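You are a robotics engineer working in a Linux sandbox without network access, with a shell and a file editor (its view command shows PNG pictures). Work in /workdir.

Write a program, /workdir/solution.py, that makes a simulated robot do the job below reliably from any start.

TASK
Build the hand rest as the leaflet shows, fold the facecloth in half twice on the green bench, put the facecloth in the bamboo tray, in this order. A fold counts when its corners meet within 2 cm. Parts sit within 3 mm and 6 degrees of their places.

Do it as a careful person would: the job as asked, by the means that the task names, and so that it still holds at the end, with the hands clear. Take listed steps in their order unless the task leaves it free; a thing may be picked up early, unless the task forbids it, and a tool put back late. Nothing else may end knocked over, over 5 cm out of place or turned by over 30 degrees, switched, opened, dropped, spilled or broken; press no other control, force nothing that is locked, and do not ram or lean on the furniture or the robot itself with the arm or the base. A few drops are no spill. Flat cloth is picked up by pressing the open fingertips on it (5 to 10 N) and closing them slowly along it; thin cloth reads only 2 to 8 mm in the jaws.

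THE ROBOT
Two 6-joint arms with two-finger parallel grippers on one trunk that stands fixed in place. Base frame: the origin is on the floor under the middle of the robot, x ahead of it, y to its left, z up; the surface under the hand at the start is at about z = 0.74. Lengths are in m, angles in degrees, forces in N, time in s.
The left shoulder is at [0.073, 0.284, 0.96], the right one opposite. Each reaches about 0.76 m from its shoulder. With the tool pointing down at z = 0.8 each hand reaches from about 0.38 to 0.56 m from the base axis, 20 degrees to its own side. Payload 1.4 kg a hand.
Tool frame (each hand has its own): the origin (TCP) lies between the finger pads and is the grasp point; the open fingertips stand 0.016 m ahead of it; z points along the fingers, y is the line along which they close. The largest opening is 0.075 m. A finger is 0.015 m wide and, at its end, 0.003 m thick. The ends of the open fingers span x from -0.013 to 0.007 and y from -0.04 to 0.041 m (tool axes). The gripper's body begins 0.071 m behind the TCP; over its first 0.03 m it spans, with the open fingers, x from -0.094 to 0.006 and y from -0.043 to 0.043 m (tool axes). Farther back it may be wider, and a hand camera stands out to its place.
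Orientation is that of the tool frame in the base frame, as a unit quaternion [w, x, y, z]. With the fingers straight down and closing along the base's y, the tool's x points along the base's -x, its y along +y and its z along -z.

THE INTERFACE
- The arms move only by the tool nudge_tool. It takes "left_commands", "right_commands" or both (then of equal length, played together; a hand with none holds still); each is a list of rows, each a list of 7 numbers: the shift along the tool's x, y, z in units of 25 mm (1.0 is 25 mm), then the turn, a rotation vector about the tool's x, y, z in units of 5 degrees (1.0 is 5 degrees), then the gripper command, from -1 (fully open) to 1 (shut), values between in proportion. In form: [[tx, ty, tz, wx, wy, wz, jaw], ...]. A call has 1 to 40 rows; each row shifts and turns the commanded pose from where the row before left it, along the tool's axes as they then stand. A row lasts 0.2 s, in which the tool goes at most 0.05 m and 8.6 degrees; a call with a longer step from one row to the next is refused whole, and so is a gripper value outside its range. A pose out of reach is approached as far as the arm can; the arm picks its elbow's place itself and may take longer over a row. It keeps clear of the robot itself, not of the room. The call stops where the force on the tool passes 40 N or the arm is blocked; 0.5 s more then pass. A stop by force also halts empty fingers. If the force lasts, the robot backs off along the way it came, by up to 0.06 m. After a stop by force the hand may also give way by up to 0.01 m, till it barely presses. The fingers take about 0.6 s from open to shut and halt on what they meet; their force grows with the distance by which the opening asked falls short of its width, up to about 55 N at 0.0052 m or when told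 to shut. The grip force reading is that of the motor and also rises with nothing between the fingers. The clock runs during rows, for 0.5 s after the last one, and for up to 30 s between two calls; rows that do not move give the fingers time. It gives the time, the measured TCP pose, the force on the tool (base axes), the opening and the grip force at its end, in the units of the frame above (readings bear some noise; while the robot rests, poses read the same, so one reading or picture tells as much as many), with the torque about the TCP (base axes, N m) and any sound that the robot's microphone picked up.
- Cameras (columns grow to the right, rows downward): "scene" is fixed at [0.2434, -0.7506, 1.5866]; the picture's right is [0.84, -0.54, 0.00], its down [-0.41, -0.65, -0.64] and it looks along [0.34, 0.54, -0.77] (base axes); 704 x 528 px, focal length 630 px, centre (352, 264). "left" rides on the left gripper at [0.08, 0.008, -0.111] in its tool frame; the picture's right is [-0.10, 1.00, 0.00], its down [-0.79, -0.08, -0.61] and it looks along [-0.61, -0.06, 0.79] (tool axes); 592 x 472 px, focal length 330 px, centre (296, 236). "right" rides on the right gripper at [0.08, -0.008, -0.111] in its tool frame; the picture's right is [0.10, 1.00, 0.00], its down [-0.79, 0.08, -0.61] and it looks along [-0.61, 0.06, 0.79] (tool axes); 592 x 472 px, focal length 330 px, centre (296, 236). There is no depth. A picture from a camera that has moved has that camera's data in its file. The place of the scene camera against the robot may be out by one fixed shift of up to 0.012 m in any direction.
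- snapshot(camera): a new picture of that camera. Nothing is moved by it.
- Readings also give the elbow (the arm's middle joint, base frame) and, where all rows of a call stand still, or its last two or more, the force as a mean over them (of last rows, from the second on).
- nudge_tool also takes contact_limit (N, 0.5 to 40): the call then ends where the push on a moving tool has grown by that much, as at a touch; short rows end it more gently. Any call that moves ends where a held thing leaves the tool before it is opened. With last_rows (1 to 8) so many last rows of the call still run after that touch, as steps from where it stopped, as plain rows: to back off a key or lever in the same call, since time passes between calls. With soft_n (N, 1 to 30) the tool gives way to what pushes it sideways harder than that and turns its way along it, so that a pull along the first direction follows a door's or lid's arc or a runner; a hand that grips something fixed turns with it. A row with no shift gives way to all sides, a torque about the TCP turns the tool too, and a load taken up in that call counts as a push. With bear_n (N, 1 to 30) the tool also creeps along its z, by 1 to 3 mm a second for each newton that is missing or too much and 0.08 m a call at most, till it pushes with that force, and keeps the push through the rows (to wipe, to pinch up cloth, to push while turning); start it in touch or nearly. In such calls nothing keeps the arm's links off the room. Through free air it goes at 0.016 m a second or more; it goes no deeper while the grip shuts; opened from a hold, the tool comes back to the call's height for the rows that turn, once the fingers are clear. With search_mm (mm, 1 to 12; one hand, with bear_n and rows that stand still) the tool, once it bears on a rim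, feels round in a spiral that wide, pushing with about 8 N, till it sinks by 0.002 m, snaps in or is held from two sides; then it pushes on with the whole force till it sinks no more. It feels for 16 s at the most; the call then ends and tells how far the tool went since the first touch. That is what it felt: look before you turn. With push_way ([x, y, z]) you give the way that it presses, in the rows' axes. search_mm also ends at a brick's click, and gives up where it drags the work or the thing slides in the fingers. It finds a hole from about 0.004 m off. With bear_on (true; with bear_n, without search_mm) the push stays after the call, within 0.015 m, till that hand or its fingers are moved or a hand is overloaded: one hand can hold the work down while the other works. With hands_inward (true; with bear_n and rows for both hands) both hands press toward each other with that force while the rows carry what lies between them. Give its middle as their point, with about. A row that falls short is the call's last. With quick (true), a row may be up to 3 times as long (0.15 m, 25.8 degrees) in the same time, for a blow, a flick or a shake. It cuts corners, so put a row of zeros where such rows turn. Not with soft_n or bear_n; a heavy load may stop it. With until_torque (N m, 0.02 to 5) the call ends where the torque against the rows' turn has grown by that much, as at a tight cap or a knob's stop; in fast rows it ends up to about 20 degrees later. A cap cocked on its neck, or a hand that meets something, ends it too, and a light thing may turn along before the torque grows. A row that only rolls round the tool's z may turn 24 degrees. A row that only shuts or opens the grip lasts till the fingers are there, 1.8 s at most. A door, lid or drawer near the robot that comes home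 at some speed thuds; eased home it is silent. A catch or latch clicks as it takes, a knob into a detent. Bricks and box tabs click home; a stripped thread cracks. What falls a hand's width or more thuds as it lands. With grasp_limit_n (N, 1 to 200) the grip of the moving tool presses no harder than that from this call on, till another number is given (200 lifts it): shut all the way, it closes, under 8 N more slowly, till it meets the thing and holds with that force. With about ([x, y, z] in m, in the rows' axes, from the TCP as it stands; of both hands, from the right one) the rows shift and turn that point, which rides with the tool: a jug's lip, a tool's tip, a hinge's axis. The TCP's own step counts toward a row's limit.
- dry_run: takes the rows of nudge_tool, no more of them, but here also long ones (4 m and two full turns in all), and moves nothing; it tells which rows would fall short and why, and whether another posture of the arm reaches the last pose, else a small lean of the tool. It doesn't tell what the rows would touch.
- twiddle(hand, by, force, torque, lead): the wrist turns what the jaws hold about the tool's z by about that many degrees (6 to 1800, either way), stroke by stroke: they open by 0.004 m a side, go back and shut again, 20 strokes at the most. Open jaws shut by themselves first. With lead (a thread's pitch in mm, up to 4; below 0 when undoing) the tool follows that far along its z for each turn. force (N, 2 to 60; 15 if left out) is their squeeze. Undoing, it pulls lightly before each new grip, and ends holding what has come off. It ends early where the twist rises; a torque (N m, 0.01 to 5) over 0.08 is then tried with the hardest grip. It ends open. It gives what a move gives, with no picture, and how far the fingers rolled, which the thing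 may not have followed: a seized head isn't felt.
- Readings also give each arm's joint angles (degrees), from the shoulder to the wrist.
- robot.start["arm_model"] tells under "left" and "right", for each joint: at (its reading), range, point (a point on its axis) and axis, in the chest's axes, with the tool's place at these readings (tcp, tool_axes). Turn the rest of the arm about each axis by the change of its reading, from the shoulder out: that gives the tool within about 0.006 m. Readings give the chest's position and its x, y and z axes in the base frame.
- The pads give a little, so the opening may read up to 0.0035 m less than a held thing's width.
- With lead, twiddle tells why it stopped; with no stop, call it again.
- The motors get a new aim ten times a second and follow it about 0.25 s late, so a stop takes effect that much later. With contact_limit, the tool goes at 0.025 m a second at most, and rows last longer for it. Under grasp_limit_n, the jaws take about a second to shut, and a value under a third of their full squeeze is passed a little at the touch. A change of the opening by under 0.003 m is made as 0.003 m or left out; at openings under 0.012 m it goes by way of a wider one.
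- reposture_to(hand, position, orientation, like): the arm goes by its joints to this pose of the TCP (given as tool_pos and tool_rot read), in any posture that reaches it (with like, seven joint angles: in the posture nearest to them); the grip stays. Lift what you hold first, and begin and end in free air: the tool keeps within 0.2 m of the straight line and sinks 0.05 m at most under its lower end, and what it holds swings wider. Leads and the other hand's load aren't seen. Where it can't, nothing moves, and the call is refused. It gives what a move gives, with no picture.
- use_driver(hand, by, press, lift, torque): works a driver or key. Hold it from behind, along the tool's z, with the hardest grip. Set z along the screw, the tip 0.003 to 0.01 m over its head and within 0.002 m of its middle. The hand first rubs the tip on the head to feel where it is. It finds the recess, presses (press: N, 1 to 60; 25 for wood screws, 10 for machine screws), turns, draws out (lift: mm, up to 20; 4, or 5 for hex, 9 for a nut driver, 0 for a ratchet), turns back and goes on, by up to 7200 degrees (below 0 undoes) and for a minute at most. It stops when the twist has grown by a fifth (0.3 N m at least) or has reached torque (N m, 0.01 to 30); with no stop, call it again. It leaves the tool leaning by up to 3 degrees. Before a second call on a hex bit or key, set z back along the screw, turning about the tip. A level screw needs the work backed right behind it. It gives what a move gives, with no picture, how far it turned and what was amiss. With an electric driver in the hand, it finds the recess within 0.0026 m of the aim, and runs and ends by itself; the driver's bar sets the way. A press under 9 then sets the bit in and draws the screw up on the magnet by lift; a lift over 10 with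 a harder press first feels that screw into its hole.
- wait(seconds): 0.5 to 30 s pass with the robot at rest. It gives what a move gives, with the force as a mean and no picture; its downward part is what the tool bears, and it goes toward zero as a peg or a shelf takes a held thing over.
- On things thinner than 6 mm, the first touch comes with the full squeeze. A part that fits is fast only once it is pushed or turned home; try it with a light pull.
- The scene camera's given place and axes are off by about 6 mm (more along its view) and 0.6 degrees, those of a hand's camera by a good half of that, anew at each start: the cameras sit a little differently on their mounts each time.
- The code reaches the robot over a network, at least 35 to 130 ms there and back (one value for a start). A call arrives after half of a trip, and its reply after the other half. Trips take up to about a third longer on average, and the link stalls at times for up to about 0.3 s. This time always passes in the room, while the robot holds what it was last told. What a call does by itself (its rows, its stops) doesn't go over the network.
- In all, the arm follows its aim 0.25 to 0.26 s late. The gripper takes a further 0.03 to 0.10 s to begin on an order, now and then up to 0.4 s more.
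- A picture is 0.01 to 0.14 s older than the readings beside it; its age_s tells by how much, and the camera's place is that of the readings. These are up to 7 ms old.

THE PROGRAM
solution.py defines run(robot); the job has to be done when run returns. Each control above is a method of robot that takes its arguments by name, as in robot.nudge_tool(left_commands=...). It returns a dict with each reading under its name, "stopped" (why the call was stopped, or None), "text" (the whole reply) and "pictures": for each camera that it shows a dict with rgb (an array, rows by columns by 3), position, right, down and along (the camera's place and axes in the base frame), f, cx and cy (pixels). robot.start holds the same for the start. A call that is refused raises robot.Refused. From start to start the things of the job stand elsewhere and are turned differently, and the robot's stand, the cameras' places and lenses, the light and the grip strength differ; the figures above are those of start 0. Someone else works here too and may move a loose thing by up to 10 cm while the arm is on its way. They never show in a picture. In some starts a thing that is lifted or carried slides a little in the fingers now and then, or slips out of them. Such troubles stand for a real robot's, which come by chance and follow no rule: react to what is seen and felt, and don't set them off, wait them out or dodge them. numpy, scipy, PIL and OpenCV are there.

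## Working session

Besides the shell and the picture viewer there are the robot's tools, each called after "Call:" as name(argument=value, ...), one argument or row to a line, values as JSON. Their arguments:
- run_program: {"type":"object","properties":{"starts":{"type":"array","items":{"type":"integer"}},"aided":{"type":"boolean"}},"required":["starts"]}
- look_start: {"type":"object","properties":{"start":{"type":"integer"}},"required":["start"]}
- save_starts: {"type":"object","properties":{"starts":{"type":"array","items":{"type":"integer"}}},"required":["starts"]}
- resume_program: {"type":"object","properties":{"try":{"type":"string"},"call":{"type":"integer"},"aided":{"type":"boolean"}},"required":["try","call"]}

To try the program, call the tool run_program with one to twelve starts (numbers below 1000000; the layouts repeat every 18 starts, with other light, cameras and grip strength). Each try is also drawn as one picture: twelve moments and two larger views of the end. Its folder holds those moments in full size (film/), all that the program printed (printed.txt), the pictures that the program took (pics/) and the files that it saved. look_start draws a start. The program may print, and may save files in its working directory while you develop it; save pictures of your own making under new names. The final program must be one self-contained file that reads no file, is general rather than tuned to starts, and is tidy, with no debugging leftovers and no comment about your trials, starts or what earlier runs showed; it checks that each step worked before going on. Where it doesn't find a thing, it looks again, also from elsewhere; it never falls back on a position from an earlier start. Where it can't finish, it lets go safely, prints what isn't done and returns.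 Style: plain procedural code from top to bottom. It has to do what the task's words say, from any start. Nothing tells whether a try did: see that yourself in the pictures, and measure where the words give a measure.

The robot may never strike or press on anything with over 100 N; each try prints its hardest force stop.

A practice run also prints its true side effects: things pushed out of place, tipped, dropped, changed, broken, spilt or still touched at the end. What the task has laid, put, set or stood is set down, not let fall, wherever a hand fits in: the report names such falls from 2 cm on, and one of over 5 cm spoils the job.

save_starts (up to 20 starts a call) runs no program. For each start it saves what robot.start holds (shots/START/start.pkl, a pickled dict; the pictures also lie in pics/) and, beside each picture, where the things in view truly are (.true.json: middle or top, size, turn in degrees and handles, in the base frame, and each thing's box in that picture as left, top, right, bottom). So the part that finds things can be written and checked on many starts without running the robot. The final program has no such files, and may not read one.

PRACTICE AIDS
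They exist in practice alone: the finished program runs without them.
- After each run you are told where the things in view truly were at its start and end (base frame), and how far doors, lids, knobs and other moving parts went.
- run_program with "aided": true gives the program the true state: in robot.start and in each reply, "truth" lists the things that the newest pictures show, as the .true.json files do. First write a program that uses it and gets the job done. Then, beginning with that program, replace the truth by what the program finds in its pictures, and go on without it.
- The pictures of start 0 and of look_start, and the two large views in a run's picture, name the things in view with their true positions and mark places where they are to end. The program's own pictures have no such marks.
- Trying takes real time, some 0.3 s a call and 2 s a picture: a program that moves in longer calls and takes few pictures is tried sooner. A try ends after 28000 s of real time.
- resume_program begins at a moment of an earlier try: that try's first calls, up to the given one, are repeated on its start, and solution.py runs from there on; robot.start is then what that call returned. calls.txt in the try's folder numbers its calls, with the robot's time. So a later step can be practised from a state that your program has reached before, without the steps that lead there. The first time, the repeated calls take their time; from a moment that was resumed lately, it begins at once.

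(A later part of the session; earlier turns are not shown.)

```bash
cd /workdir && cat src/a_base.py src/d_calib.py
```

```text
import cv2
import numpy as np
from scipy import ndimage
from scipy.optimize import least_squares
from scipy.spatial.transform import Rotation
from scipy.stats import theilslopes

UP = np.array([0.0, 0.0, 1.0])
HANDS = ("left", "right")
MAX_OPENING = 0.075
TIP = 0.016
S = {}


class Unfinished(Exception):
    """A step that could not be brought about."""


# ---------------------------------------------------------------- geometry

def unit(v):
    v = np.asarray(v, float)
    return v / max(np.linalg.norm(v), 1e-12)


def wrap(angle, period=360.0):
    return (angle + period / 2) % period - period / 2


def way(heading):
    return np.array([np.cos(np.radians(heading)), np.sin(np.radians(heading)), 0.0])


def heading_of(v):
    return float(np.degrees(np.arctan2(v[1], v[0])))


def turn(axis, degrees):
    return Rotation.from_rotvec(unit(axis) * np.radians(degrees)).as_matrix()


def ramp(value, zero, one):
    return np.clip((value - zero) / (one - zero), 0, 1)


def rotvec(R):
    return Rotation.from_matrix(R).as_rotvec()


def frame(R, p):
    T = np.eye(4)
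    T[:3, :3] = R
    T[:3, 3] = p
    return T


def inverse(T):
    return frame(T[:3, :3].T, -T[:3, :3].T @ T[:3, 3])


def apply(T, points):
    return np.asarray(points, float) @ T[:3, :3].T + T[:3, 3]


def shifted(T, v):
    return frame(T[:3, :3], T[:3, 3] + v)


def nudge(x):
    """The pose for a shift and a rotation vector."""
    return frame(Rotation.from_rotvec(x[3:]).as_matrix(), x[:3])


def offset(A, B):
    """The shift and rotation vector, in A's axes, that lead to B."""
    D = inverse(A) @ B
    return np.concatenate([D[:3, 3], rotvec(D[:3, :3])])


def spread(*sizes):
    """Covariance of a pose from its three shifts (m) and three turns (degrees)."""
    return np.diag((np.concatenate([sizes[:3], np.radians(sizes[3:])]) + 1e-7) ** 2)


def blend(A, B, s):
    R = A[:3, :3] @ Rotation.from_rotvec(s * rotvec(A[:3, :3].T @ B[:3, :3])).as_matrix()
    return frame(R, (1 - s) * A[:3, 3] + s * B[:3, 3])


def down_pose(p, heading, pitch=0.0, roll=0.0):
    """Fingers down, camera looking along heading; pitch swings the tips that way, roll to its left."""
    ahead, left = way(heading), way(heading + 90)
    R = np.column_stack([-ahead, left, -UP])
    return frame(turn(ahead, roll) @ turn(left, -pitch) @ R, p)


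# ---------------------------------------------------------------- arm model

def read_arm_model(start):
    chest = frame(np.array(start["chest axes"]).T, start["chest position"])
    S["arm"] = {}
    for hand in HANDS:
        model = start["arm_model"][hand]
        P, A, at = apply(chest, model["point"]), np.array(model["axis"]), model["at"]
        wrist = P[5] + A[5] * np.dot(P[6] - P[5], A[5])
        upper, fore = P[3] - P[1], P[4] - P[3]
        bend = np.degrees(np.arccos(np.dot(unit(upper), unit(fore))))
        S["arm"][hand] = dict(
            base=np.array([P[0][0], P[0][1], P[1][2]]), offset=np.linalg.norm((P[1] - P[0])[:2]),
            links=[np.linalg.norm(v) for v in (upper, fore, wrist - P[4])],
            wrist=np.array(model["tool_axes"]) @ (wrist - apply(chest, model["tcp"])),
            kink=at[3] - bend, range=np.array(model["range"])[[0, 1, 3, 4, 5, 6]], sign=A[0][2])


def joints(hand, T):
    """Joint angles for a tool pose and the length by which the arm could still stretch."""
    arm = S["arm"][hand]
    l1, l2, l3 = arm["links"]
    z = T[:3, 2]
    w = apply(T, arm["wrist"]) - arm["base"]
    azimuth = heading_of(w)
    out, side = way(azimuth), way(azimuth + 90)
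    slope = np.arctan2(z @ out, z[2]) % (2 * np.pi)
    r = w @ out - arm["offset"] - l3 * np.sin(slope)
    h = w[2] - l3 * np.cos(slope)
    d = np.hypot(r, h)
    bend = np.arccos(np.clip((d * d - l1 * l1 - l2 * l2) / (2 * l1 * l2), -1, 1))
    q2 = np.degrees(np.arctan2(r, h) - np.arctan2(l2 * np.sin(bend), l1 + l2 * np.cos(bend)))
    q3 = np.degrees(bend) + arm["kink"]
    q5 = 90 - np.degrees(np.arcsin(np.clip(z @ side, -1, 1))) * arm["sign"]
    y0 = unit(side - z * (z @ side))
    q6 = np.degrees(np.arctan2(np.cross(y0, T[:3, 1]) @ z, y0 @ T[:3, 1])) * arm["sign"]
    return np.array([azimuth * arm["sign"], q2, q3, np.degrees(slope) - q2 - q3, q5, q6]), l1 + l2 - d


def tool_at(hand, q):
    """The tool pose for these joint angles."""
    arm = S["arm"][hand]
    out, side = way(q[0] * arm["sign"]), way(q[0] * arm["sign"] + 90)
    slopes = np.radians([q[1], q[1] + q[2] - arm["kink"], q[1] + q[2] + q[3]])
    links = np.outer(np.sin(slopes), out) + np.outer(np.cos(slopes), UP)
    swing = np.radians(90 - q[4]) * arm["sign"]
    z = np.cos(swing) * links[2] + np.sin(swing) * side
    y = turn(z, q[5] * arm["sign"]) @ unit(side - z * (z @ side))
    R = np.column_stack([np.cross(y, z), y, z])
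    return frame(R, arm["base"] + arm["offset"] * out + arm["links"] @ links - R @ arm["wrist"])


def joint_axes(hand, T):
    """A point on each joint's axis and its direction, with the tool at T."""
    arm = S["arm"][hand]
    l1, l2, l3 = arm["links"]
    q = joints(hand, T)[0]
    out, side = way(q[0] * arm["sign"]), way(q[0] * arm["sign"] + 90)
    link = lambda angle: np.sin(np.radians(angle)) * out + np.cos(np.radians(angle)) * UP
    shoulder, wrist = arm["base"] + arm["offset"] * out, apply(T, arm["wrist"])
    last = link(q[1] + q[2] + q[3])
    points = [arm["base"], shoulder, shoulder + l1 * link(q[1]), wrist - l3 * last, wrist, wrist]
    return np.array(points), np.array([UP, side, side, side, np.cross(side, last), T[:3, 2]])


def bent(hand, T, angles):
    """The tool's pose once the joints have turned on by these angles (radians)."""
    points, axes = joint_axes(hand, T)
    for point, R in zip(points[::-1], Rotation.from_rotvec(axes * angles[:, None]).as_matrix()[::-1]):
        T = frame(R, point - R @ point) @ T
    return T


# ---------------------------------------------------------------- moving

def take(reply):
    S["now"] = reply
    return reply


def pose(hand):
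    w, x, y, z = S["now"][hand + "_tool_rot"]
    return frame(Rotation.from_quat([x, y, z, w]).as_matrix(), S["now"][hand + "_tool_pos"])


def opening(hand):
    return S["now"][hand + "_opening"]


def jaw_value(width):
    return float(np.clip(1 - 2 * width / MAX_OPENING, -1, 1))


def row(A, B, width):
    D = inverse(A) @ B
    return [*map(float, D[:3, 3] / 0.025), *map(float, np.degrees(rotvec(D[:3, :3])) / 5), jaw_value(width)]


def play(paths, widths=None, **options):
    """Run each hand through its list of commanded poses, one a row."""
    rows = {}
    for hand, path in paths.items():
        asked = np.broadcast_to((widths or {}).get(hand, S["jaw"][hand]), len(path))
        rows[hand] = [row(A, B, w) for A, B, w in zip([S["aim"][hand]] + list(path), path, asked)]
        S["jaw"][hand] = float(asked[-1])
    count = len(next(iter(rows.values())))
    for i in range(0, count, 40):
        reply = take(S["robot"].nudge_tool(**{h + "_commands": r[i:i + 40] for h, r in rows.items()}, **options))
        reply["short"] = "out of reach" in reply["text"]
        if reply["stopped"] or reply["short"]:
            log_cut(reply)  #dev
            break
    for hand, path in paths.items():
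        S["aim"][hand] = pose(hand) if reply["stopped"] or reply["short"] or options.get("bear_n") else path[-1]
    return reply


def route(legs, speed, spin=30.0):
    """For each hand, poses along straight legs through its goals, in step with each other and eased at both ends."""
    knots = {hand: [S["aim"][hand]] + list(goals) for hand, goals in legs.items()}
    times = np.max([[max(np.linalg.norm(B[:3, 3] - A[:3, 3]) / speed, np.degrees(np.linalg.norm(offset(A, B)[3:])) / spin, 1e-6)
                     for A, B in zip(poses, poses[1:])] for poses in knots.values()], axis=0)
    ends = np.concatenate([[0], np.cumsum(times)])
    n = int(np.ceil(ends[-1] / 0.2)) + 2
    steps = np.minimum(np.minimum(np.arange(n) + 1, n - np.arange(n)), 2.0) ** 1.3
    stages = np.interp(np.cumsum(steps) / steps.sum() * ends[-1], ends, np.arange(len(ends)) - 1e-9)
    return {hand: [blend(poses[int(s)], poses[int(s) + 1], s % 1) for s in stages] for hand, poses in knots.items()}


def sweep(hand, A, B):
    """Poses from A to B with the joints turning evenly."""
    a, b = joints(hand, A)[0], joints(hand, B)[0]
    return [tool_at(hand, a + s * (b - a)) for s in np.linspace(0, 1, int(np.abs(b - a).max() / 8) + 3)[1:-1]] + [B]


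def move(hand, *goals, speed=0.18, width=None, **options):
    return play(route({hand: goals}, speed), None if width is None else {hand: width}, **options)


def set_jaws(hand, width, rows=1, **options):
    widths = np.linspace(S["jaw"][hand], width, rows + 1)[1:]
    return play({hand: [S["aim"][hand]] * rows}, {hand: widths}, **options)


def begin(robot):
    S.clear()
    S["robot"] = robot
    take(robot.start)
    read_arm_model(robot.start)
    S["aim"] = {hand: pose(hand) for hand in HANDS}
    S["jaw"] = {hand: MAX_OPENING for hand in HANDS}


# ---------------------------------------------------------------- where the hands truly are
# A Kalman filter keeps, for each arm, the errors of its joint readings, of its base, of its camera's mount and
# a rest that changes with the posture; and the tray's place. Every picture of the tray improves them.

JOINTS, BASE, MOUNT, REST = slice(0, 6), slice(6, 9), slice(9, 15), slice(15, 21)
ARM = dict(left=slice(0, 21), right=slice(21, 42))
TRAY = slice(42, 45)
REST_DOUBT = spread(0.0015, 0.0015, 0.0015, 0.3, 0.3, 0.3)
FIT_DOUBT = spread(0.0003, 0.0003, 0.0004, 0.12, 0.12, 0.05)


def true_pose(hand, T, x=None):
    """Where the tool is when it reads T."""
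    x = (S["x"] if x is None else x)[ARM[hand]]
    T, rest = bent(hand, T, x[JOINTS]), nudge(x[REST])
    return frame(rest[:3, :3] @ T[:3, :3], T[:3, 3] + x[BASE] + rest[:3, 3])


def reading_for(hand, goal):
    """What the tool reads when it truly is at goal."""
    T = goal
    for _ in range(3):
        T = goal @ inverse(true_pose(hand, T)) @ T
    return T


def here(hand):
    return true_pose(hand, pose(hand))


def mount(hand, x=None):
    return S["mount"][hand] @ nudge((S["x"] if x is None else x)[ARM[hand]][MOUNT])


def tray(x=None):
    px, py, yaw = (S["x"] if x is None else x)[TRAY]
    return frame(turn(UP, np.degrees(yaw)), [px, py, BENCH_Z + TRAY_SIZE[2] / 2])


def loosen(part, doubt, keep=1.0):
    """Let a part of the filter's state fade toward zero and grow less sure."""
    S["x"][part] *= keep
    S["P"][part, :] *= keep
    S["P"][:, part] *= keep
    S["P"][part, part] += doubt


def sensitivity(place, x):
    """How the pose place(x) changes with each entry of the state."""
    T = place(x)
    return np.column_stack([offset(T, place(x + 1e-6 * e)) / 1e-6 for e in np.eye(len(x))])


def learn(view, edges, place, blockers=(), start=None, need=0.6, hop=0.0, tries=10):
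    """Fit a shape whose pose in the camera should be place(state); a good fit improves the state."""
    x, P = S["x"], S["P"]
    H = sensitivity(place, x)
    doubt, T = H @ P @ H.T + FIT_DOUBT, view["T"] @ place(x)
    fit = best_fit(view, edges, T, doubt, blockers, tries, max(0.85, need), hop=hop) if start is None else \
        fit_edges(view, edges, start, doubt, blockers, (2.5, 1.5, 1.0), T)
    fit["good"] = fit["share"] > need and fit["count"] >= 40
    if fit["good"]:
        gain = P @ H.T @ np.linalg.inv(doubt)
        error = offset(T, fit["T"])
        wanted = place(x) @ nudge(H @ gain @ error + offset(T @ nudge(error), fit["T"]))
        S["x"] = x + gain @ error
        S["x"] = S["x"] + gain @ offset(place(S["x"]), wanted)
        S["P"] = P - gain @ (doubt - fit["doubt"]) @ gain.T
    return fit


def start_filter(start):
    arm_doubt = np.concatenate([np.full(6, np.radians(2.3)) ** 2, np.full(3, 0.008) ** 2,
                                np.diag(spread(0.002, 0.002, 0.0035, 0.2, 0.2, 0.2)), np.diag(REST_DOUBT)])
    S["x"], S["P"] = np.zeros(45), np.diag(np.concatenate([arm_doubt, arm_doubt, np.ones(3)]))
    S["mount"] = {hand: inverse(pose(hand)) @ view_of(start["pictures"][hand])["T"] for hand in HANDS}
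    S["looked"], S["fingers seen"] = {hand: pose(hand) for hand in HANDS}, {hand: False for hand in HANDS}


def placed(view):
    """Give a hand's picture the best known place of its camera."""
    view["tool"] = true_pose(view["hand"], view["read"])
    view["T"] = view["tool"] @ mount(view["hand"])
    return view


def hand_view(hand, picture):
    moved = offset(S["looked"][hand], pose(hand))
    keep = np.exp(-np.linalg.norm(moved[:3]) / 0.25 - np.linalg.norm(moved[3:]) / 1.2 - 0.01)
    first = ARM[hand].start
    loosen(slice(first + REST.start, first + REST.stop), (1 - keep ** 2) * REST_DOUBT, keep)
    S["looked"][hand] = pose(hand)
    view = dict(view_of(picture), hand=hand, read=pose(hand))
    if not S["fingers seen"][hand] and opening(hand) > 0.07:
        S["fingers seen"][hand] = learn(dict(view, T=S["mount"][hand]), finger_edges(opening(hand)),
                                        lambda x: inverse(mount(hand, x)), need=0.9)["good"]
    mask_gripper(view, mount(hand), opening(hand))
    return placed(view)


def look(hand):
    return hand_view(hand, S["robot"].snapshot(camera=hand)["pictures"][hand])


def see_tray(view, blockers=(), start=None, need=0.7, tries=10):
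    """Fit the tray in a hand's picture and learn from it."""
    hand = view["hand"]
    loosen(TRAY, np.diag([0.0002, 0.0002, 0.001]) ** 2)
    fit = learn(view, TRAY_EDGES, lambda x: inverse(true_pose(hand, view["read"], x) @ mount(hand, x)) @ tray(x),
                blockers, start, need, 0.007, tries)
    placed(view)
    return fit


def feel_bench(hand, height):
    """Learn from fingertips that bear on something at this height."""
    def tip_height(x):
        return apply(true_pose(hand, pose(hand), x), [0, 0, TIP])[2]
    H = np.array([tip_height(S["x"] + 1e-6 * e) - tip_height(S["x"]) for e in np.eye(len(S["x"]))]) / 1e-6
    gain = S["P"] @ H / (H @ S["P"] @ H + 0.004 ** 2)
    S["x"] = S["x"] + gain * (height - tip_height(S["x"]))
    S["P"] = S["P"] - np.outer(gain, H @ S["P"])
```

```bash
cd /workdir && python3 exp/m8.py 040 | cut -c1-260; cat exp/o5.py; cat dev.py
```

```text
126 48@241 p:60 p:71 p:78 H:99 F1:53[19,19]@464 F2:28[19,29]@534 sR4(3.7)(3.7):100@641 F1:52[15,16]@711 F2:28[21,27]@778 sR4(3.7)(4.8):64@882 p:62 H:50 H:46 p:50 p:51 s:48 H:60 p:85 p:93 H:98 F1:52[14,18]@1417 F2:28[18,25]@1488 X the folds did 
127 43@175 p:59 p:67 H:61 H*:97 F1:53[15,24]@445 F2:27[16,16]@510 sR4(1.9)(6.1)**:54@606 p:59 H:48 p:49 H:44 p:51 H:56 p:72 p:79 p:80 s*:78 K*(!74.9)*:78@1037 p:79 s:73 s:69 s:77 p:78 H*:100 F1:53[18,21]@1319 F2:28[25,36]@1400 X the folds did 
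128 *:51 p:63 p:65 p:65 s:64 H:98 H:100 F1:53[24,25]@514 F2:28[19,20]@601 sR4(2.6)(5.8):56@701 p:60 p:60 s:60 H:51 p:51 s:52 H:82 H:100 F1:52[18,21]@1122 R2(2.3)(!75.1):53@1196 R2(2.0)*(!40.3):62@1298 p:64 H:77 p:77 s:77 X the facecloth 
130 48@172 p:64 p:69 p:71 H:80 H:100 F1*:53[11,16]@457 R2(4.0)(2.4)*:100@535 F1:52[12,20]@611 F2:27[21,22]@676 sR4(4.4)(3.1):100@812 F1:53[10,16]@881 F2:27[19,31]@949 s:28
131 49@221 p:62 p:67 H:75 H:98 H:99 F1:100[289,291]@532 F1*:53[18,20]@607 F2:28[14,20]@686 p:27 s:28 p:28 p:28 s:28 s:28 s:28 s:28 s:28 s:30 K(2.6)*:30@961 p:30 s:30 s:31 s:31 s:32 s:33 p:33 s:35 p:34 s:35 K(2.9):28@1231 p:34 p:39 p:40 s:40 H:71 p:73 H:76 X th
133 50@174 p:51 p:51 s:57 H:99 F1:52[18,32]@380 R2(2.6)(2.9):98@457 F1:53[14,20]@525 F2:26[16,23]@607 X the facecloth 
135 47@177 p:61 H:72 p:75 H:77 H:81 H:84 H:94 H:100 F1:53[15,19]@719 F2:28[17,22]@802 sR4(6.2)(2.6):50@918 p:61 p:71 H:94 H:100 F1:53[10,13]@1173 F2:28[16,25]@1239 s:25
136 48@178 p:68 p:67 p:72 p:69 H:76 H:99 F1*:53[17,20]@502 F2:28[15,24]@602 sR4(6.5)(2.4):56@699 H*:66 p:85 H:100 F1:52[18,20]@923 R2(2.0)(2.7):100@1003 F1:53[12,17]@1070 F2:28[23,27]@1138 sR4(4.1)(3.7):100@1265 F1:52[24,26]@1333 F2:28[23,24]@1414 X the facecl
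137 48@172 p:56 p*:68 p*:61 s:64 H:82 H:100 F1*:53[13,19]@488 F2*:28[22,29]@562 sR4(3.0)(2.7):100@657 F1*:70[82,158]@725 p:70 H:71 p:70 s:68 s:69 s:70 H:100 F1:53[12,26]@1057 R2(2.4)(!75.0):42@1110 p:52 p:52 s:53 s:51 s:52 s:52 H:54 H:100 F1:74[100,169]@1481 X
138 *:48 p:62 p:71 H:79 H:100 F1*:53[24,31]@483 R2(2.5)(!75.0):53@551 p:53 s:53 H:43 H:48 H:94 H:100 F1*:53[17,20]@954 F2:27[21,31]@1037 sR4(4.6)(2.3):100@1140 F1*:50[24,24]@1214 F2:28[14,21]@1317 R4(4.2)(2.5):44@1397 H:78 X the facecloth 
141 46@164 p:74 p:76 H:71 H:100 F1:53[9,19]@431 F2:30[42,55]@511 sR4(4.0)(3.3):50@630 p:72 H:100 F1:53[17,19]@794 R2(2.3)(!74.9):53@843 R2(4.3)(!74.9):36@908 ssR4(4.6)(!74.9):40@1016 H:37 p:37 p:38 p:38 H:40 H:51 H:70 H:100 F1:52[11,14]@1519 F2:28[30,32]@1586 
143 50@224 p:47 X the bench has 
# FIT lines against truth
import re,glob,sys,numpy as np
for d in sorted(sum([glob.glob(f'/workdir/runs/{r}_start*') for r in sys.argv[1].split(',')],[])):
    L=open(d+'/log.txt').read().splitlines(); last=None; done=set()
    for l in L:
        w=l[9:].split()
        if not w: continue
        if w[0]=='TRUTH' and w[1] in('folded','stowed') and w[3]!='None': last=(w[1],float(w[3]),np.array(eval(re.search(r'\[\[.*?\]\]',l).group(0)),float),l[:8])
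        elif w[0]=='TRUTH' and w[1] in ('state','undone'): last=None
        if w[0]=='FIT' and last and w[1]==sys.argv[2] and (last[1]<0.4)==(w[1]=='2') and last[3] not in done:
            done.add(last[3]); E=last[2]; s=np.sort(np.linalg.norm((E-np.roll(E,1,0))[:,:2],axis=1)).round().astype(int)
            print(d[-12:].replace('_start','/')[-7:],last[3],last[0][:4],s[:2] if w[1]=='1' else s,'all %d'%np.linalg.norm(E[:,None,:2]-E[:,:2],axis=2).max() if w[1]=='2' else '',' '.join(w[2:]))
import glob, pickle, json, sys, os
src=''.join(open(f).read() for f in sorted(glob.glob('/workdir/src/[a-y]_*.py')))
exec(compile(src,'lib','exec'))
np.set_printoptions(precision=4, suppress=True, linewidth=200)
def load(f): return pickle.load(open(f,'rb'))
def start(s): return load(f'/workdir/shots/{s}/start.pkl')
class _R: pass
_r=_R(); _r.start=start(0); begin(_r); start_filter(_r.start)
def sheet(ims, path, cols=3, scale=1.0, labels=None):
    h=max(i.shape[0] for i in ims); w=max(i.shape[1] for i in ims)
    rows=(len(ims)+cols-1)//cols
    M=np.zeros((rows*h,cols*w,3),np.uint8)
    for k,i in enumerate(ims):
        if i.ndim==2: i=np.dstack([i]*3)
        M[(k//cols)*h:(k//cols)*h+i.shape[0],(k%cols)*w:(k%cols)*w+i.shape[1]]=i
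        if labels: cv2.putText(M,str(labels[k]),((k%cols)*w+4,(k//cols)*h+int(14/scale)),cv2.FONT_HERSHEY_SIMPLEX,0.45/scale,(255,255,0),max(1,int(1/scale)))
    if scale!=1: M=cv2.resize(M,None,fx=scale,fy=scale,interpolation=cv2.INTER_AREA if scale<1 else cv2.INTER_CUBIC)
    cv2.imwrite(path,M[...,::-1])
def tframe(t): return frame(turn(UP,t['yaw']), t['centre'])
def things(r,name): return [t for t in r['truth'] if t['name']==name and 'centre' in t]
def rview(r):
    S['now']=r['now']
    return view_of(r['pic']) if r['cam']=='scene' else hand_view(r['cam'],r['pic'])
def restart(s):
    st=start(s) if isinstance(s,int) else s
    _r.start=st; begin(_r); start_filter(st)
def draw(v, items, k=2, rows=None, mask=False):
    im=cv2.resize(v['rgb'],None,fx=k,fy=k,interpolation=cv2.INTER_CUBIC)
    if mask:
        cs,_=cv2.findContours(cv2.resize(v['free'],None,fx=k,fy=k,interpolation=cv2.INTER_NEAREST),cv2.RETR_LIST,cv2.CHAIN_APPROX_NONE); cv2.drawContours(im,cs,-1,(255,0,255),1)
    for it in items:
        X,u,a,b=seen_edges(v,it[0],it[1],it[2] if len(it)>2 else [])
        for q in u: cv2.circle(im,tuple(np.round(((q+0.5)*k-0.5)*16).astype(int)),int(16*max(1,k/2)),it[3] if len(it)>3 else (0,60,255),-1,cv2.LINE_AA,4)
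    return im[:int(rows*k)] if rows else im
NAME={'brass leg':'leg','walnut bridge':'bridge','wrist cushion':'cushion'}
def calls(d):
    out=[]
    with open(d+'/calls.pkl','rb') as f:
        try:
            while True: out.append(pickle.load(f))
        except EOFError: return out
def recall(f):
    """restore the program's state at a snapshot and give the view"""
    r=load(f); S['fingers seen']=dict(left=True,right=True); S.update(r['S']); S['truth']=r['truth']
    if isinstance(S.get('built'),list): S['built']=dict(enumerate(S['built']))
    return r,rview(r)
def log(*a): pass
def mm(x): return (np.array(x)*[1000,1000,1000,57.3,57.3,57.3][:len(x)]).round(1)
def in_tray(k): return []
def off_truth(*a): return ''
def show(*a): pass
S.update(loose=[],glimpsed=[],mistaken=[],built={},bamboo={})
```

```bash
cd /workdir && cat exp/m8.py | head -40; python3 exp/o5.py 040 2 | cut -c1-170; python3 exp/o5.py 040 1 | cut -c1-150
```

```text
# one line per step of the cloth work
import re,glob,sys
for d in sorted(sum([glob.glob(f'/workdir/runs/{r}_start*') for r in sys.argv[1].split(',')],[])):
    if len(sys.argv)>2 and d.split('start')[-1] not in sys.argv[2].split(','): continue
    out=[]; act=''
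    for l in open(d+'/log.txt'):
        m=re.match(r'\[ *([\d.]+)\] +(\S+) ?(.*)',l)
        if not m: continue
        t,k,rest=float(m[1]),m[2],m[3]
        if k=='pull': act='p'
        elif k=='shove': act+='s'
        elif k=='REOPEN': act+='R'+rest
        elif k=='SHAKE': act+='K'
        elif k=='turn': act=act if act[-1:] in ('H',')') and act else act+'H'
        elif k=='strip': act='F1'
        elif k=='drag': act='F2'
        elif k=='PEEL': w=rest.split(); act+='(%s%.1f)'%('' if w[3]=='True' else '!',1000*float(w[4]))
        elif k in('hanging','turned'): act+='>%.1f)'%(1000*float(rest))
        elif k=='cut': act+='*'
        elif k=='FAILED': out.append('X '+rest[:14])
        elif k=='TRUTH' and rest.split()[0] in('state','folded','undone','stowed','end'):
            o=rest.split()[2]; s=sorted(eval(re.search(r'sides (\[.*?\])',rest)[1]))
            if act or not out: out.append('%s%s%s'%(act+':' if act else '','%d'%(100*float(o)) if o!='None' else '?','[%d,%d]'%((s[0],s[1]) if act.startswith('F1') else (s[2],s[3])) if act[:1]=='F' else '')+('@%d'%t if act[:1] in'FKT' or 'R' in act else ''))
            act=''
    print(d.split('start')[-1],' '.join(out))
040/126 [ 534.5] fold [ 9 10 13 17] all 20 [159. 162.9 5.6] [14.6] [167.5 172.5]
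040/126 [ 778.9] fold [ 9 10 16 17] all 24 [162.7 153. 8.1] [13.9] [168.2 160.8]
040/126 [1488.2] fold [12 12 13 16] all 23 [159.2 154.4 9. ] [15.8] [165. 170.]
040/127 [ 510.7] fold [ 4 11 14 16] all 19 [153.1 152.9 5.8] [18.8] [164.6 161.5]
040/127 [1400.4] fold [ 6 14 24 31] all 37 [159.8 148.1 5.6] [13.5] [170. 155.]
040/128 [ 601.4] fold [ 6  7 17 19] all 23 [166.6 157.6 9. ] [14.2] [169.2 160.1]
040/130 [ 676.1] fold [ 9 10 17 18] all 26 [160.8 149.9 5. ] [15.2] [166.2 157.3]
040/130 [ 949.3] fold [10 11 14 15] all 21 [159.1 150.6 5.3] [14.] [164.1 157.2]
040/130 [1019.2] stow [14 19 42 46] all 55 [158.1 158.9 10.8] [20.] [164.7 184.2]
040/131 [ 686.4] fold [ 3  4 12 13] all 13 [195.1 181.6 12.2] [21.9] [207.3 196.3]
040/133 [ 607.7] fold [ 2  7  8 15] all 15 [155.9 157.2 4.7] [11.7] [162.7 165.7]
040/133 [ 651.8] stow [  8  12 124 136] all 136 [213.2 57. 19.6] [18.] [223.2 127.6]
040/135 [ 802.0] fold [10 11 12 12] all 21 [157.5 151.1 7. ] [13.] [165.3 159.1]
040/135 [1239.1] fold [ 7  9  9 11] all 14 [157.2 150.3 9.7] [11.4] [164.1 159.1]
040/135 [1302.0] stow [ 8 11 17 20] all 27 [158.9 135.5 10.8] [11.2] [168.6 156.9]
040/136 [ 602.1] fold [10 10 15 16] all 24 [159.5 147.4 8. ] [17.8] [164.9 162.8]
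040/136 [1138.0] fold [11 11 23 23] all 33 [159.7 152.1 9.4] [14.8] [168.9 163.6]
040/136 [1414.7] fold [12 15 16 24] all 26 [155.4 149.4 5.6] [14.1] [165. 157.5]
040/136 [1460.3] stow [ 10  13 139 140] all 140 [149.2 126.5 56.6] [12.6] [205.4 158.7]
040/137 [ 562.9] fold [ 9 10 21 23] all 24 [154.7 161.8 8.1] [6.6] [158.4 163.8]
040/138 [1037.2] fold [10 12 21 25] all 33 [173.2 159. 7.2] [12.] [179.3 167.3]
040/138 [1317.1] fold [10 11 13 14] all 22 [159.3 151.2 8.9] [14.2] [165. 158.8]
040/141 [ 511.4] fold [ 8 22 40 55] all 62 [169.5 148.6 8.3] [24.3] [177.7 160.5]
040/141 [1586.0] fold [ 6 11 27 32] all 37 [162.1 148.6 8.4] [13.8] [169.3 155.9]
040/141 [1674.9] stow [ 19  21 112 121] all 123 [121.9 144.8 53.3] [7.7] [177.9 225.3]
040/126 [ 464.2] fold [18 18]  [314. 148.3 14.4] [7.4] [317. 151.9]
040/126 [ 711.2] fold [10 11]  [311.5 149.2 5. ] [3.7] [314.9 153.8]
040/126 [1417.3] fold [13 14]  [312.5 148.7 10.3] [7.1] [315. 152.5]
040/127 [ 445.4] fold [14 23]  [312.9 146.9 7.8] [5.3] [317.1 151.6]
040/127 [1319.3] fold [16 20]  [315.4 146.2 4.9] [10.8] [321.3 150.7]
040/128 [ 514.1] fold [22 24]  [317.3 145. 11.7] [3.9] [321.5 149.1]
040/128 [1122.8] fold [17 21]  [308.4 146.8 23.2] [6.9] [313.2 151.6]
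040/130 [ 457.2] fold [10 14]  [302.5 149.1 9.2] [3.] [308. 152.]
040/130 [ 611.3] fold [11 13]  [305.2 147.9 9.2] [4.8] [307.6 150.2]
040/130 [ 881.9] fold [ 9 14]  [309.1 142.9 6.3] [8.5] [312.3 153. ]
040/131 [ 532.1] fold [289 291]  [299.2 292.7 5.5] [7.4] [302.4 300.6]
040/131 [ 607.4] fold [ 8 19]  [316.2 144.7 6.9] [6.3] [321.5 151.6]
040/133 [ 380.4] fold [ 9 31]  [305.1 149.3 16.9] [10.2] [317.3 156.1]
040/133 [ 525.0] fold [14 18]  [312.9 146.7 9.8] [5.7] [315.3 153.7]
040/135 [ 719.0] fold [14 17]  [310.7 149.6 9.5] [4.3] [315.6 153. ]
040/135 [1173.1] fold [ 9 12]  [309.6 148.3 10.7] [5.5] [312.3 152.9]
040/136 [ 502.1] fold [15 19]  [315.2 147.6 8.1] [3.6] [321.7 152.7]
040/136 [ 923.5] fold [15 17]  [314.2 141.4 11.4] [5.2] [318.9 151.4]
040/136 [1070.0] fold [11 13]  [312.5 148.4 10.3] [1.4] [315.4 151.5]
040/136 [1333.3] fold [24 25]  [319.8 146.3 11.2] [5.] [325. 150.]
040/137 [ 488.7] fold [11 18]  [305.2 147.7 0. ] [3.5] [312.5 150. ]
040/137 [ 725.4] fold [ 81 158]  [292.7 180.3 32.2] [11.8] [322.3 215.8]
040/137 [1057.2] fold [ 2 26]  [299.2 144. 5.1] [11.6] [308.1 157.4]
040/137 [1481.3] fold [100 169]  [293.8 194.6 27.9] [12.7] [319. 223.4]
040/138 [ 483.3] fold [24 31]  [318.1 147.6 11.4] [6.7] [320.8 151.1]
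040/138 [ 954.0] fold [10 19]  [310.3 143.2 4.6] [12.4] [315.4 150.7]
040/138 [1214.7] fold [18 24]  [311.4 146.6 16.8] [2.5] [317.1 150.1]
040/141 [ 431.8] fold [ 6 18]  [303.9 145.8 7.8] [8.4] [308.8 151.3]
040/141 [ 794.0] fold [15 19]  [312.9 144.7 5.1] [14.] [314.8 152.2]
040/141 [1519.9] fold [ 7 13]  [302.9 146. 8.6] [5.8] [306.3 151. ]
```

```bash
cd /workdir && cat exp/o6.py exp/o8.py exp/k58.py; python3 exp/o6.py 040 2>&1 | cut -c1-220 | tail -30
```

```text
# fold 2 in detail: corners against the right fingertips, in the strip's axes
exec(open('/workdir/dev.py').read())
import re
for d in sorted(sum([glob.glob(f'/workdir/runs/{r}_start*') for r in sys.argv[1].split(',')],[])):
    fs=sorted(glob.glob(d+'/snap_*')); L=open(d+'/log.txt').read().splitlines()
    for n,l in enumerate(L):
        if l[9:].split()[:1]!=['drag']: continue
        t0=float(l[1:7]); rows={}; cre=[]
        for m in L[n-3:]:
            w=m[9:].split()
            if w[:1]==['crease'] and float(m[1:7])>t0: cre.append(w)
            if w[:1]==['TRUTH']:
                rows[w[1]]=(float(m[1:7]),np.array(eval(re.search(r'\[\[.*?\]\]',m)[0]),float))
                if w[1]=='folded' and float(m[1:7])>t0: break
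        if not all(k in rows for k in('pinched','low','over','folded')): continue
        C=rows['pinched'][1]; o=np.argsort(-C[:,0]); far=o[:2][np.argsort(C[o[:2],2])]; near=[(k for k in o[2:] if (k-j)%2).__next__() for j in far]
        u=unit((C[far[0]]-C[near[0]])*[1,1,0]); R=np.array([u,np.cross(UP,u),UP])
        tip={}
        for f in fs:
            tag=f.split('_')[-1][:-4]
            if '_scene_' in f and tag in('pinched','over','low'):
                r=load(f)
                if abs(r['now']['t']-rows[tag][0])<0.5: recall(f); tip[tag]=1000*tips(here('right'))
        g=lambda tag,k:R@(rows[tag][1][k]-tip['over'])
        F=lambda v:'%4d%4d'%tuple(v[:2]); G=lambda v:'%4d%4d%3d'%tuple(v)
        print(d[-3:],'%4d'%t0,'held',G(R@(rows['pinched'][1][near[0]]-tip['pinched'])),'|',G(R@(rows['pinched'][1][near[1]]-tip['pinched'])),' far@low',F(g('low',far[0])),F(g('low',far[1])),'@over',F(g('over',far[0])),'@end',F(g('folded',far[0])),'| top@over',F(g('over',near[0])),'@end',F(g('folded',near[0])),F(g('folded',near[1])),'|',len(cre),[w[w.index('D')+1] for w in cre][-3:],l.split()[l.split().index('drag')+1][:5])
# tight scene crops round the cloth: o8.py run start:t0:t1[:tags]
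exec(open('/workdir/dev.py').read())
ims=[];labels=[]
for spec in sys.argv[2:]:
    s,t0,t1,*tags=spec.split(':'); c=None
    for f in sorted(glob.glob(f'/workdir/runs/{sys.argv[1]}_start{s}/snap_*')):
        if tags and not any(f.endswith(t+'.pkl') for t in tags): continue
        r=load(f)
        if float(t0)<=r['now']['t']<=float(t1):
            im=r['pic']['rgb']
            if r['cam']=='scene':
                v=view_of(r['pic']); q=[t for t in r['truth'] if t['name']=='facecloth']
                if q and (c is None or np.linalg.norm(np.array(q[0]['centre'])-c)>0.08): c=np.array(q[0]['centre'])
                if c is None: continue
                u=project(v,c[None])[0]; k=int(v['f']*0.17/np.linalg.norm(c-v['T'][:3,3])); im=cv2.getRectSubPix(im,(2*k,int(1.6*k)),(float(u[0]),float(u[1])))
            ims.append(cv2.resize(im,(375,300),interpolation=cv2.INTER_CUBIC)); labels.append('%s %s %s %d'%(s,r['cam'][0],r['tag'],r['now']['t']))
sheet(ims,'/workdir/pics/a.png',4,1,labels)
# state after fold 1 and after fold 2, in the strip's axes
import re,glob,sys,numpy as np
for d in sorted(sum([glob.glob(f'/workdir/runs/{r}_start*') for r in sys.argv[1].split(',')],[])):
    try: L=open(d+'/log.txt').read().splitlines()
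    except: continue
    T=[(l.split()[l.split().index('TRUTH')+1],float(re.search(r'open ([\d.]+)',l).group(1)),np.array(eval(re.search(r'\[\[.*?\]\]',l).group(0)),float)) for l in L if 'TRUTH' in l and 'open None' not in l]
    F=[t for t in T if t[0] in('folded','stowed')]
    for k in range(len(F)-1):
        a,b=F[k],F[k+1]
        if 0.44<a[1]<0.62 and b[1]<0.4 and b[0]=='folded':
            C=a[2]; o=np.argsort(-C[:,0]); o=np.r_[o[:2][np.argsort(C[o[:2],2])],o[2:][np.argsort(C[o[2:],2])]]
            if (o[0]-o[2])%2==0: o[[0,1]]=o[[1,0]]
            u=(C[o[0]]-C[o[2]])[:2]; u/=np.linalg.norm(u); R=np.array([u,[-u[1],u[0]]])
            f=lambda E,i,j:'%3d,%3d'%tuple(R@(E[o[i]]-E[o[j]])[:2])
            E=b[2]
            sd=lambda E:max(np.linalg.norm((E-np.roll(E,1,0))[:,:2],axis=1)); al=lambda E:np.linalg.norm(E[:,None,:2]-E[:,:2],axis=2).max()
            st=[t for t in F[k+2:] if t[0]=='stowed'][-1:]
            print(d.split('/')[-1].replace('_start',' ').ljust(8),'fold1 F',f(C,1,0),'N',f(C,3,2),'| fold2 d',f(E,1,0),'inner-Ftop',f(E,3,1),'outer-Flow',f(E,2,0),'inner-outer',f(E,3,2),'sides %d all %d'%(sd(E),al(E)),*['| stowed %d %d'%(sd(t[2]),al(t[2])) for t in st])
126  505 held    2  -9 -1 |   14 -22  0  far@low    4  -6   21   0 @over   10  -8 @end   12  -6 | top@over   -2  -3 @end   16 -15   25 -12 | 3 ['181', '164', '155'] 0.09
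126  750 held    1 -13  1 |    0  -8  8  far@low    8 -25   17 -24 @over    7 -30 @end   18 -28 | top@over   -1  -9 @end   22 -19   37 -13 | 3 ['177', '156', '156'] 0.06
126 1459 held    0 -11  1 |   -1  -7  9  far@low    5 -29   18 -24 @over    7 -28 @end   12 -29 | top@over   -4  -7 @end   21 -20   35 -26 | 2 ['176', '160'] 0.06
127  482 held   -4 -24  1 |    2 -26  2  far@low   -4 -38    5 -35 @over    2 -40 @end   11 -41 | top@over   -6 -25 @end   13 -38   21 -24 | 2 ['200', '169'] 0.15
128  573 held   -6 -27  4 |    0 -38  2  far@low   -7 -38   11 -35 @over    9 -34 @end   16 -36 | top@over   -8 -24 @end   22 -34   37 -26 | 2 ['187', '162'] 0.105
130  648 held   -6 -19 -2 |   -5 -24 11  far@low   -1 -32    8 -33 @over    6 -27 @end    2 -32 | top@over  -10 -13 @end    9 -27   27 -23 | 3 ['174', '168', '165'] 0.075
130  922 held   -6 -19  0 |   -5 -17  7  far@low   -2 -31    7 -29 @over    4 -32 @end   15 -34 | top@over  -10 -11 @end   14 -23   29 -18 | 2 ['190', '173'] 0.12
131  651 held  -14 -20  5 |   -9 -27  3  far@low   -5 -32    4 -26 @over    7 -25 @end   10 -25 | top@over  -14 -15 @end    8 -21   19 -15 | 2 ['184', '170'] 0.105
133  579 held   -4 -10  1 |    2 -20  2  far@low   -3 -17   11 -12 @over   -1 -16 @end   -2 -17 | top@over  -10  -5 @end    4 -18   12 -15 | 2 ['185', '165'] 0.075
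135  776 held    8 -18  1 |    8 -21  8  far@low   14 -34   25 -29 @over   15 -35 @end   25 -38 | top@over    4 -15 @end   31 -30   40 -22 | 2 ['181', '161'] 0.075
135 1213 held    8 -22  0 |    7 -26  9  far@low   17 -36   24 -34 @over   17 -36 @end   31 -42 | top@over    3 -19 @end   32 -31   41 -32 | 3 ['178', '160', '162'] 0.06
136  574 held    0 -13 11 |    5 -27 -1  far@low    7 -33   21 -29 @over    8 -35 @end   16 -32 | top@over   -2 -12 @end   28 -22   39 -23 | 4 ['161', '161', '182'] 0.075
136 1110 held   -1 -20  4 |   -1 -16 13  far@low   13 -31   22 -26 @over   23 -26 @end   37 -25 | top@over   -6 -17 @end   59 -18   67 -10 | 3 ['180', '153', '148'] 0.105
136 1387 held   -2 -20  6 |   10 -21  8  far@low   -5 -26   16 -22 @over    5 -24 @end   13 -25 | top@over   -3 -16 @end   27 -16   31  -5 | 3 ['189', '163', '160'] 0.075
138 1010 held  -10 -21 14 |   -7 -14  5  far@low   -6 -40    3 -32 @over   -8 -42 @end  -16 -45 | top@over  -11 -24 @end    4 -32    7 -22 | 2 ['178', '162'] 0.135
138 1290 held   -7 -12  3 |   -8 -26 16  far@low   -4 -31    6 -33 @over   -4 -31 @end   -6 -32 | top@over  -11 -12 @end    6 -26   15 -30 | 4 ['161', '164', '158'] 0.105
141 1556 held    2 -24  2 |    4 -30 11  far@low   13 -40   19 -42 @over   31 -32 @end   42 -41 | top@over    0 -23 @end   66 -29   77 -27 | 3 ['175', '165', '159'] 0.135
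```

```bash
cd /workdir && for s in 130 133 135 136 141; do echo == $s; grep -n -B7 -A6 "  stow \[" runs/040_start$s/log.txt | cut -c1-190 | grep -v "survey\|TRUTH opened" ; done | head -90; ls exp | tr '\n' ' '
```

```text
== 130
390-[ 964.1]   pulled left -23.8 [23.2  7.7  3.2] [2.1, 1.5, 6.5]
392-[ 980.6]   tray 0.96 274
393-[ 983.6]   seize right 32 [-12.   19.5]
394-[ 988.4]   touched right [0.3 1.6 4.9] 3.2
395-[ 992.9]   shut right [-6.8 20.8  4.7] [-2.0, -3.6, 7.5] 0.0088
396-[ 994.9] TRUTH pinched open 0.25 top 0.791 [[508, 128, 779], [499, 124, 771], [489, 121, 759], [493, 119, 791]] sides [13, 16, 32, 21] 
397:[ 994.9]   stow [188, 183, 200, 176, 185, 212, 25, 35, 45, 25, 35, 45]
398-[1002.3]   lifted 0.0079 True
399-[1002.3] TRUTH hang open 0.14 top 1.09 [[439, -174, 1069], [429, -164, 1069], [422, -152, 1061], [429, -167, 1090]] sides [14, 16, 33, 24] 
400-[1009.0]   laid 0.0073 [2.  0.2 0.9]
401-[1009.0] TRUTH laid open 0.26 top 0.802 [[330, -328, 780], [321, -317, 783], [277, -293, 751], [326, -319, 802]] sides [15, 59, 75, 24] 
== 133
272-[ 607.7] FIT 1 [155.9 157.2   4.7] [11.7] [162.7 165.7]
273-[ 607.7] FIT 2 [155.9 157.2   4.7] [11.7] [162.7 165.7]
274-[ 617.5]   tray 0.97 265
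275-[ 620.4]   seize right 50 [ 7.2 35.6]
276-[ 625.1]   touched right [1.1 2.  4.8] 3.6
277-[ 629.8]   shut right [ 2.8 23.3  6.6] [-1.2, -2.3, 6.3] 0.0083
278-[ 631.8] TRUTH pinched open 0.26 top 0.791 [[569, 42, 785], [567, 12, 747], [563, 42, 765], [572, 41, 778]] sides [48, 35, 16, 8] 
279:[ 631.8]   stow [79, 80, 139, 34, 10, 19, 177, 186, 196, 135, 145, 158]
280-[ 638.9]   lifted 0.0075 False
281-[ 638.9] TRUTH hang open 0.14 top 1.028 [[241, -205, 1009], [326, -211, 800], [238, -221, 997], [244, -208, 1004]] sides [226, 216, 16, 7] 
282-[ 644.7]   laid 0.0075 [-5.2  1.3 -1.9]
283-[ 644.7] TRUTH laid open 0.21 top 0.806 [[429, -206, 788], [327, -231, 749], [425, -222, 776], [432, -209, 783]] sides [112, 102, 16, 7] 
284-[ 644.7]   STEERED right [3. 3.] [-0.7  0.7  0. ]
== 135
472-[1252.3]   pulled left -13.4 [12.2 -0.5  5.7] [2.7, -1.0, 3.7]
474-[1268.6]   tray 0.97 272
475-[1271.6]   seize right 42 [-9.5 16.1]
476-[1276.1]   touched right [0.8 1.5 2.7] 4.0
477-[1280.9]   shut right [-5.4 21.1  3.2] [0.2, -2.3, 7.4] 0.0084
478-[1282.9] TRUTH pinched open 0.25 top 0.779 [[542, 38, 778], [533, 33, 759], [544, 38, 766], [551, 40, 777]] sides [22, 14, 13, 9] 
479:[1282.9]   stow [81, 80, 112, 32, 10, 19, 144, 154, 163, 172, 182, 191]
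480-[1289.4]   lifted 0.0077 False
481-[1289.4] TRUTH hang open 0.12 top 1.012 [[307, -201, 998], [295, -217, 990], [306, -208, 990], [317, -199, 992]] sides [22, 14, 14, 12] 
482-[1295.1]   laid 0.0077 [-15.5   9.2  -1.4]
483-[1295.1] TRUTH laid open 0.22 top 0.797 [[465, -288, 777], [453, -304, 770], [465, -296, 769], [475, -286, 771]] sides [21, 14, 14, 12] 
484-[1295.1]   STEERED right [3. 3.] [-0.3  1.   0. ]
== 136
523-[1414.7] FIT 1 [155.4 149.4   5.6] [14.1] [165.  157.5]
524-[1414.7] FIT 2 [155.4 149.4   5.6] [14.1] [165.  157.5]
525-[1424.5]   tray 0.96 265
526-[1427.4]   seize right 37 [-12.5  17.5]
527-[1434.7]   touched right [-0.1  2.3  3.5] 3.1
528-[1439.2]   shut right [-4.8 20.   1.8] [0.2, -1.7, 8.1] 0.0088
529-[1441.2] TRUTH pinched open 0.26 top 0.782 [[594, 25, 760], [595, 23, 770], [587, 17, 782], [598, 3, 754]] sides [10, 16, 33, 23] 
530:[1441.2]   stow [81, 78, 82, 30, 10, 19, 25, 35, 45, 249, 259, 268]
531-[1446.3]   lifted 0.0078 False
532-[1446.3] TRUTH hang open 0.15 top 1.007 [[394, -80, 984], [397, -77, 993], [393, -74, 1007], [408, -177, 762]] sides [10, 15, 266, 243] 
533-[1452.0]   laid 0.0078 [-3.3  8.5  1.9]
534-[1452.0] TRUTH laid open 0.25 top 0.812 [[487, -243, 767], [492, -239, 774], [490, -234, 789], [377, -194, 752]] sides [9, 16, 125, 121] 
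== 141
580-[1626.0]   touched right [-0.7  1.2  7.1] 3.5
581-[1630.5]   shut right [-8.  18.8  3.3] [-0.7, -3.1, 6.0] 0.0043
583-[1638.5]   seize right 32 [-2.5 27.5]
584-[1643.2]   touched right [-1.4 -0.2  6.5] 6.6
585-[1647.6]   shut right [-6.8 21.8  4.3] [-0.7, -3.7, 5.7] 0.0069
586-[1649.4] TRUTH pinched open 0.27 top 0.769 [[469, 129, 743], [471, 157, 756], [487, 165, 764], [475, 132, 749]] sides [31, 20, 38, 9] 
587:[1649.4]   stow [81, 78, 83, 32, 131, 342, 222, 232, 241, 125, 135, 145]
588-[1656.8]   cut short: ['joint 4 at its end (1 is at the shoulder']
589-[1656.8]   lifted 0.0063 False
590-[1656.8] TRUTH hang open 0.13 top 1.014 [[298, -233, 780], [207, -220, 991], [218, -203, 986], [302, -218, 768]] sides [230, 21, 234, 20] 
591-[1663.1]   laid 0.0063 [-10.2  -0.4  -1.2]
592-[1663.1] TRUTH laid open 0.28 top 0.794 [[291, -249, 750], [373, -296, 771], [384, -279, 768], [300, -232, 750]] sides [97, 20, 98, 19] 
593-[1663.1]   STEERED right [18. 18.] [-0.5  0.9  0. ]
agg15.py ba.py c1.py c2.py calib.py calib2.py col.py common.py dims.py dims2.py e1.py e10.py e11.py e12.py e13.py e14.py e15.py e16.py e17.py e18.py e19.py e2.py e20.py e21.py e22.py e23.py e3.py e4.py e5.py e6.py e7.py e8.py e9.py f1.py f10.py f2.py f3.py f4.py f5.py f6.py f7.py f8.py f9.py finger.py k30.py k31.py k32.py k33.py k34.py k35.py k36.py k37.py k38.py k39.py k40.py k41.py k42.py k43.py k44.py k45.py k46.py k47.py k48.py k49.py k50.py k51.py k52.py k53.py k54.py k55.py k56.py k57.py k58.py k59.py k60.py k61.py k62.py l1.sh l2.sh lay.py layout0.pkl layout1.pkl layout10.pkl layout11.pkl layout12.pkl layout13.pkl layout14.pkl layout15.pkl layout16.pkl layout17.pkl layout2.pkl layout3.pkl layout4.pkl layout5.pkl layout6.pkl layout7.pkl layout8.pkl layout9.pkl lens.py m1.pkl m1.py m2.py m3.py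 m4.py m5.py m6.py m7.py m8.py m9.py mock.py n1.py n2.py n3.py n4.py n5.py n6.py n7.py n8.py none.py o1.py o2.py o3.py o4.py o5.py o6.py o7.py o8.py o9.py p1.py p2.py queue.txt r1.py states.pkl t1.py t10.py t11.py t12.py t13.py t14.py t15.py t16.py t17.py t18.py t19.py t2.py t3.py t4.py t5.py t6.py t7.py t8.py t9.py trayfits.pkl undefined.py v1.py v10.py v11.py v12.py v13.py v14.py v15.py v16.py v17.py v2.py v3.py v4.py v5.py v6.py v7.py v8.py v9.py 
```

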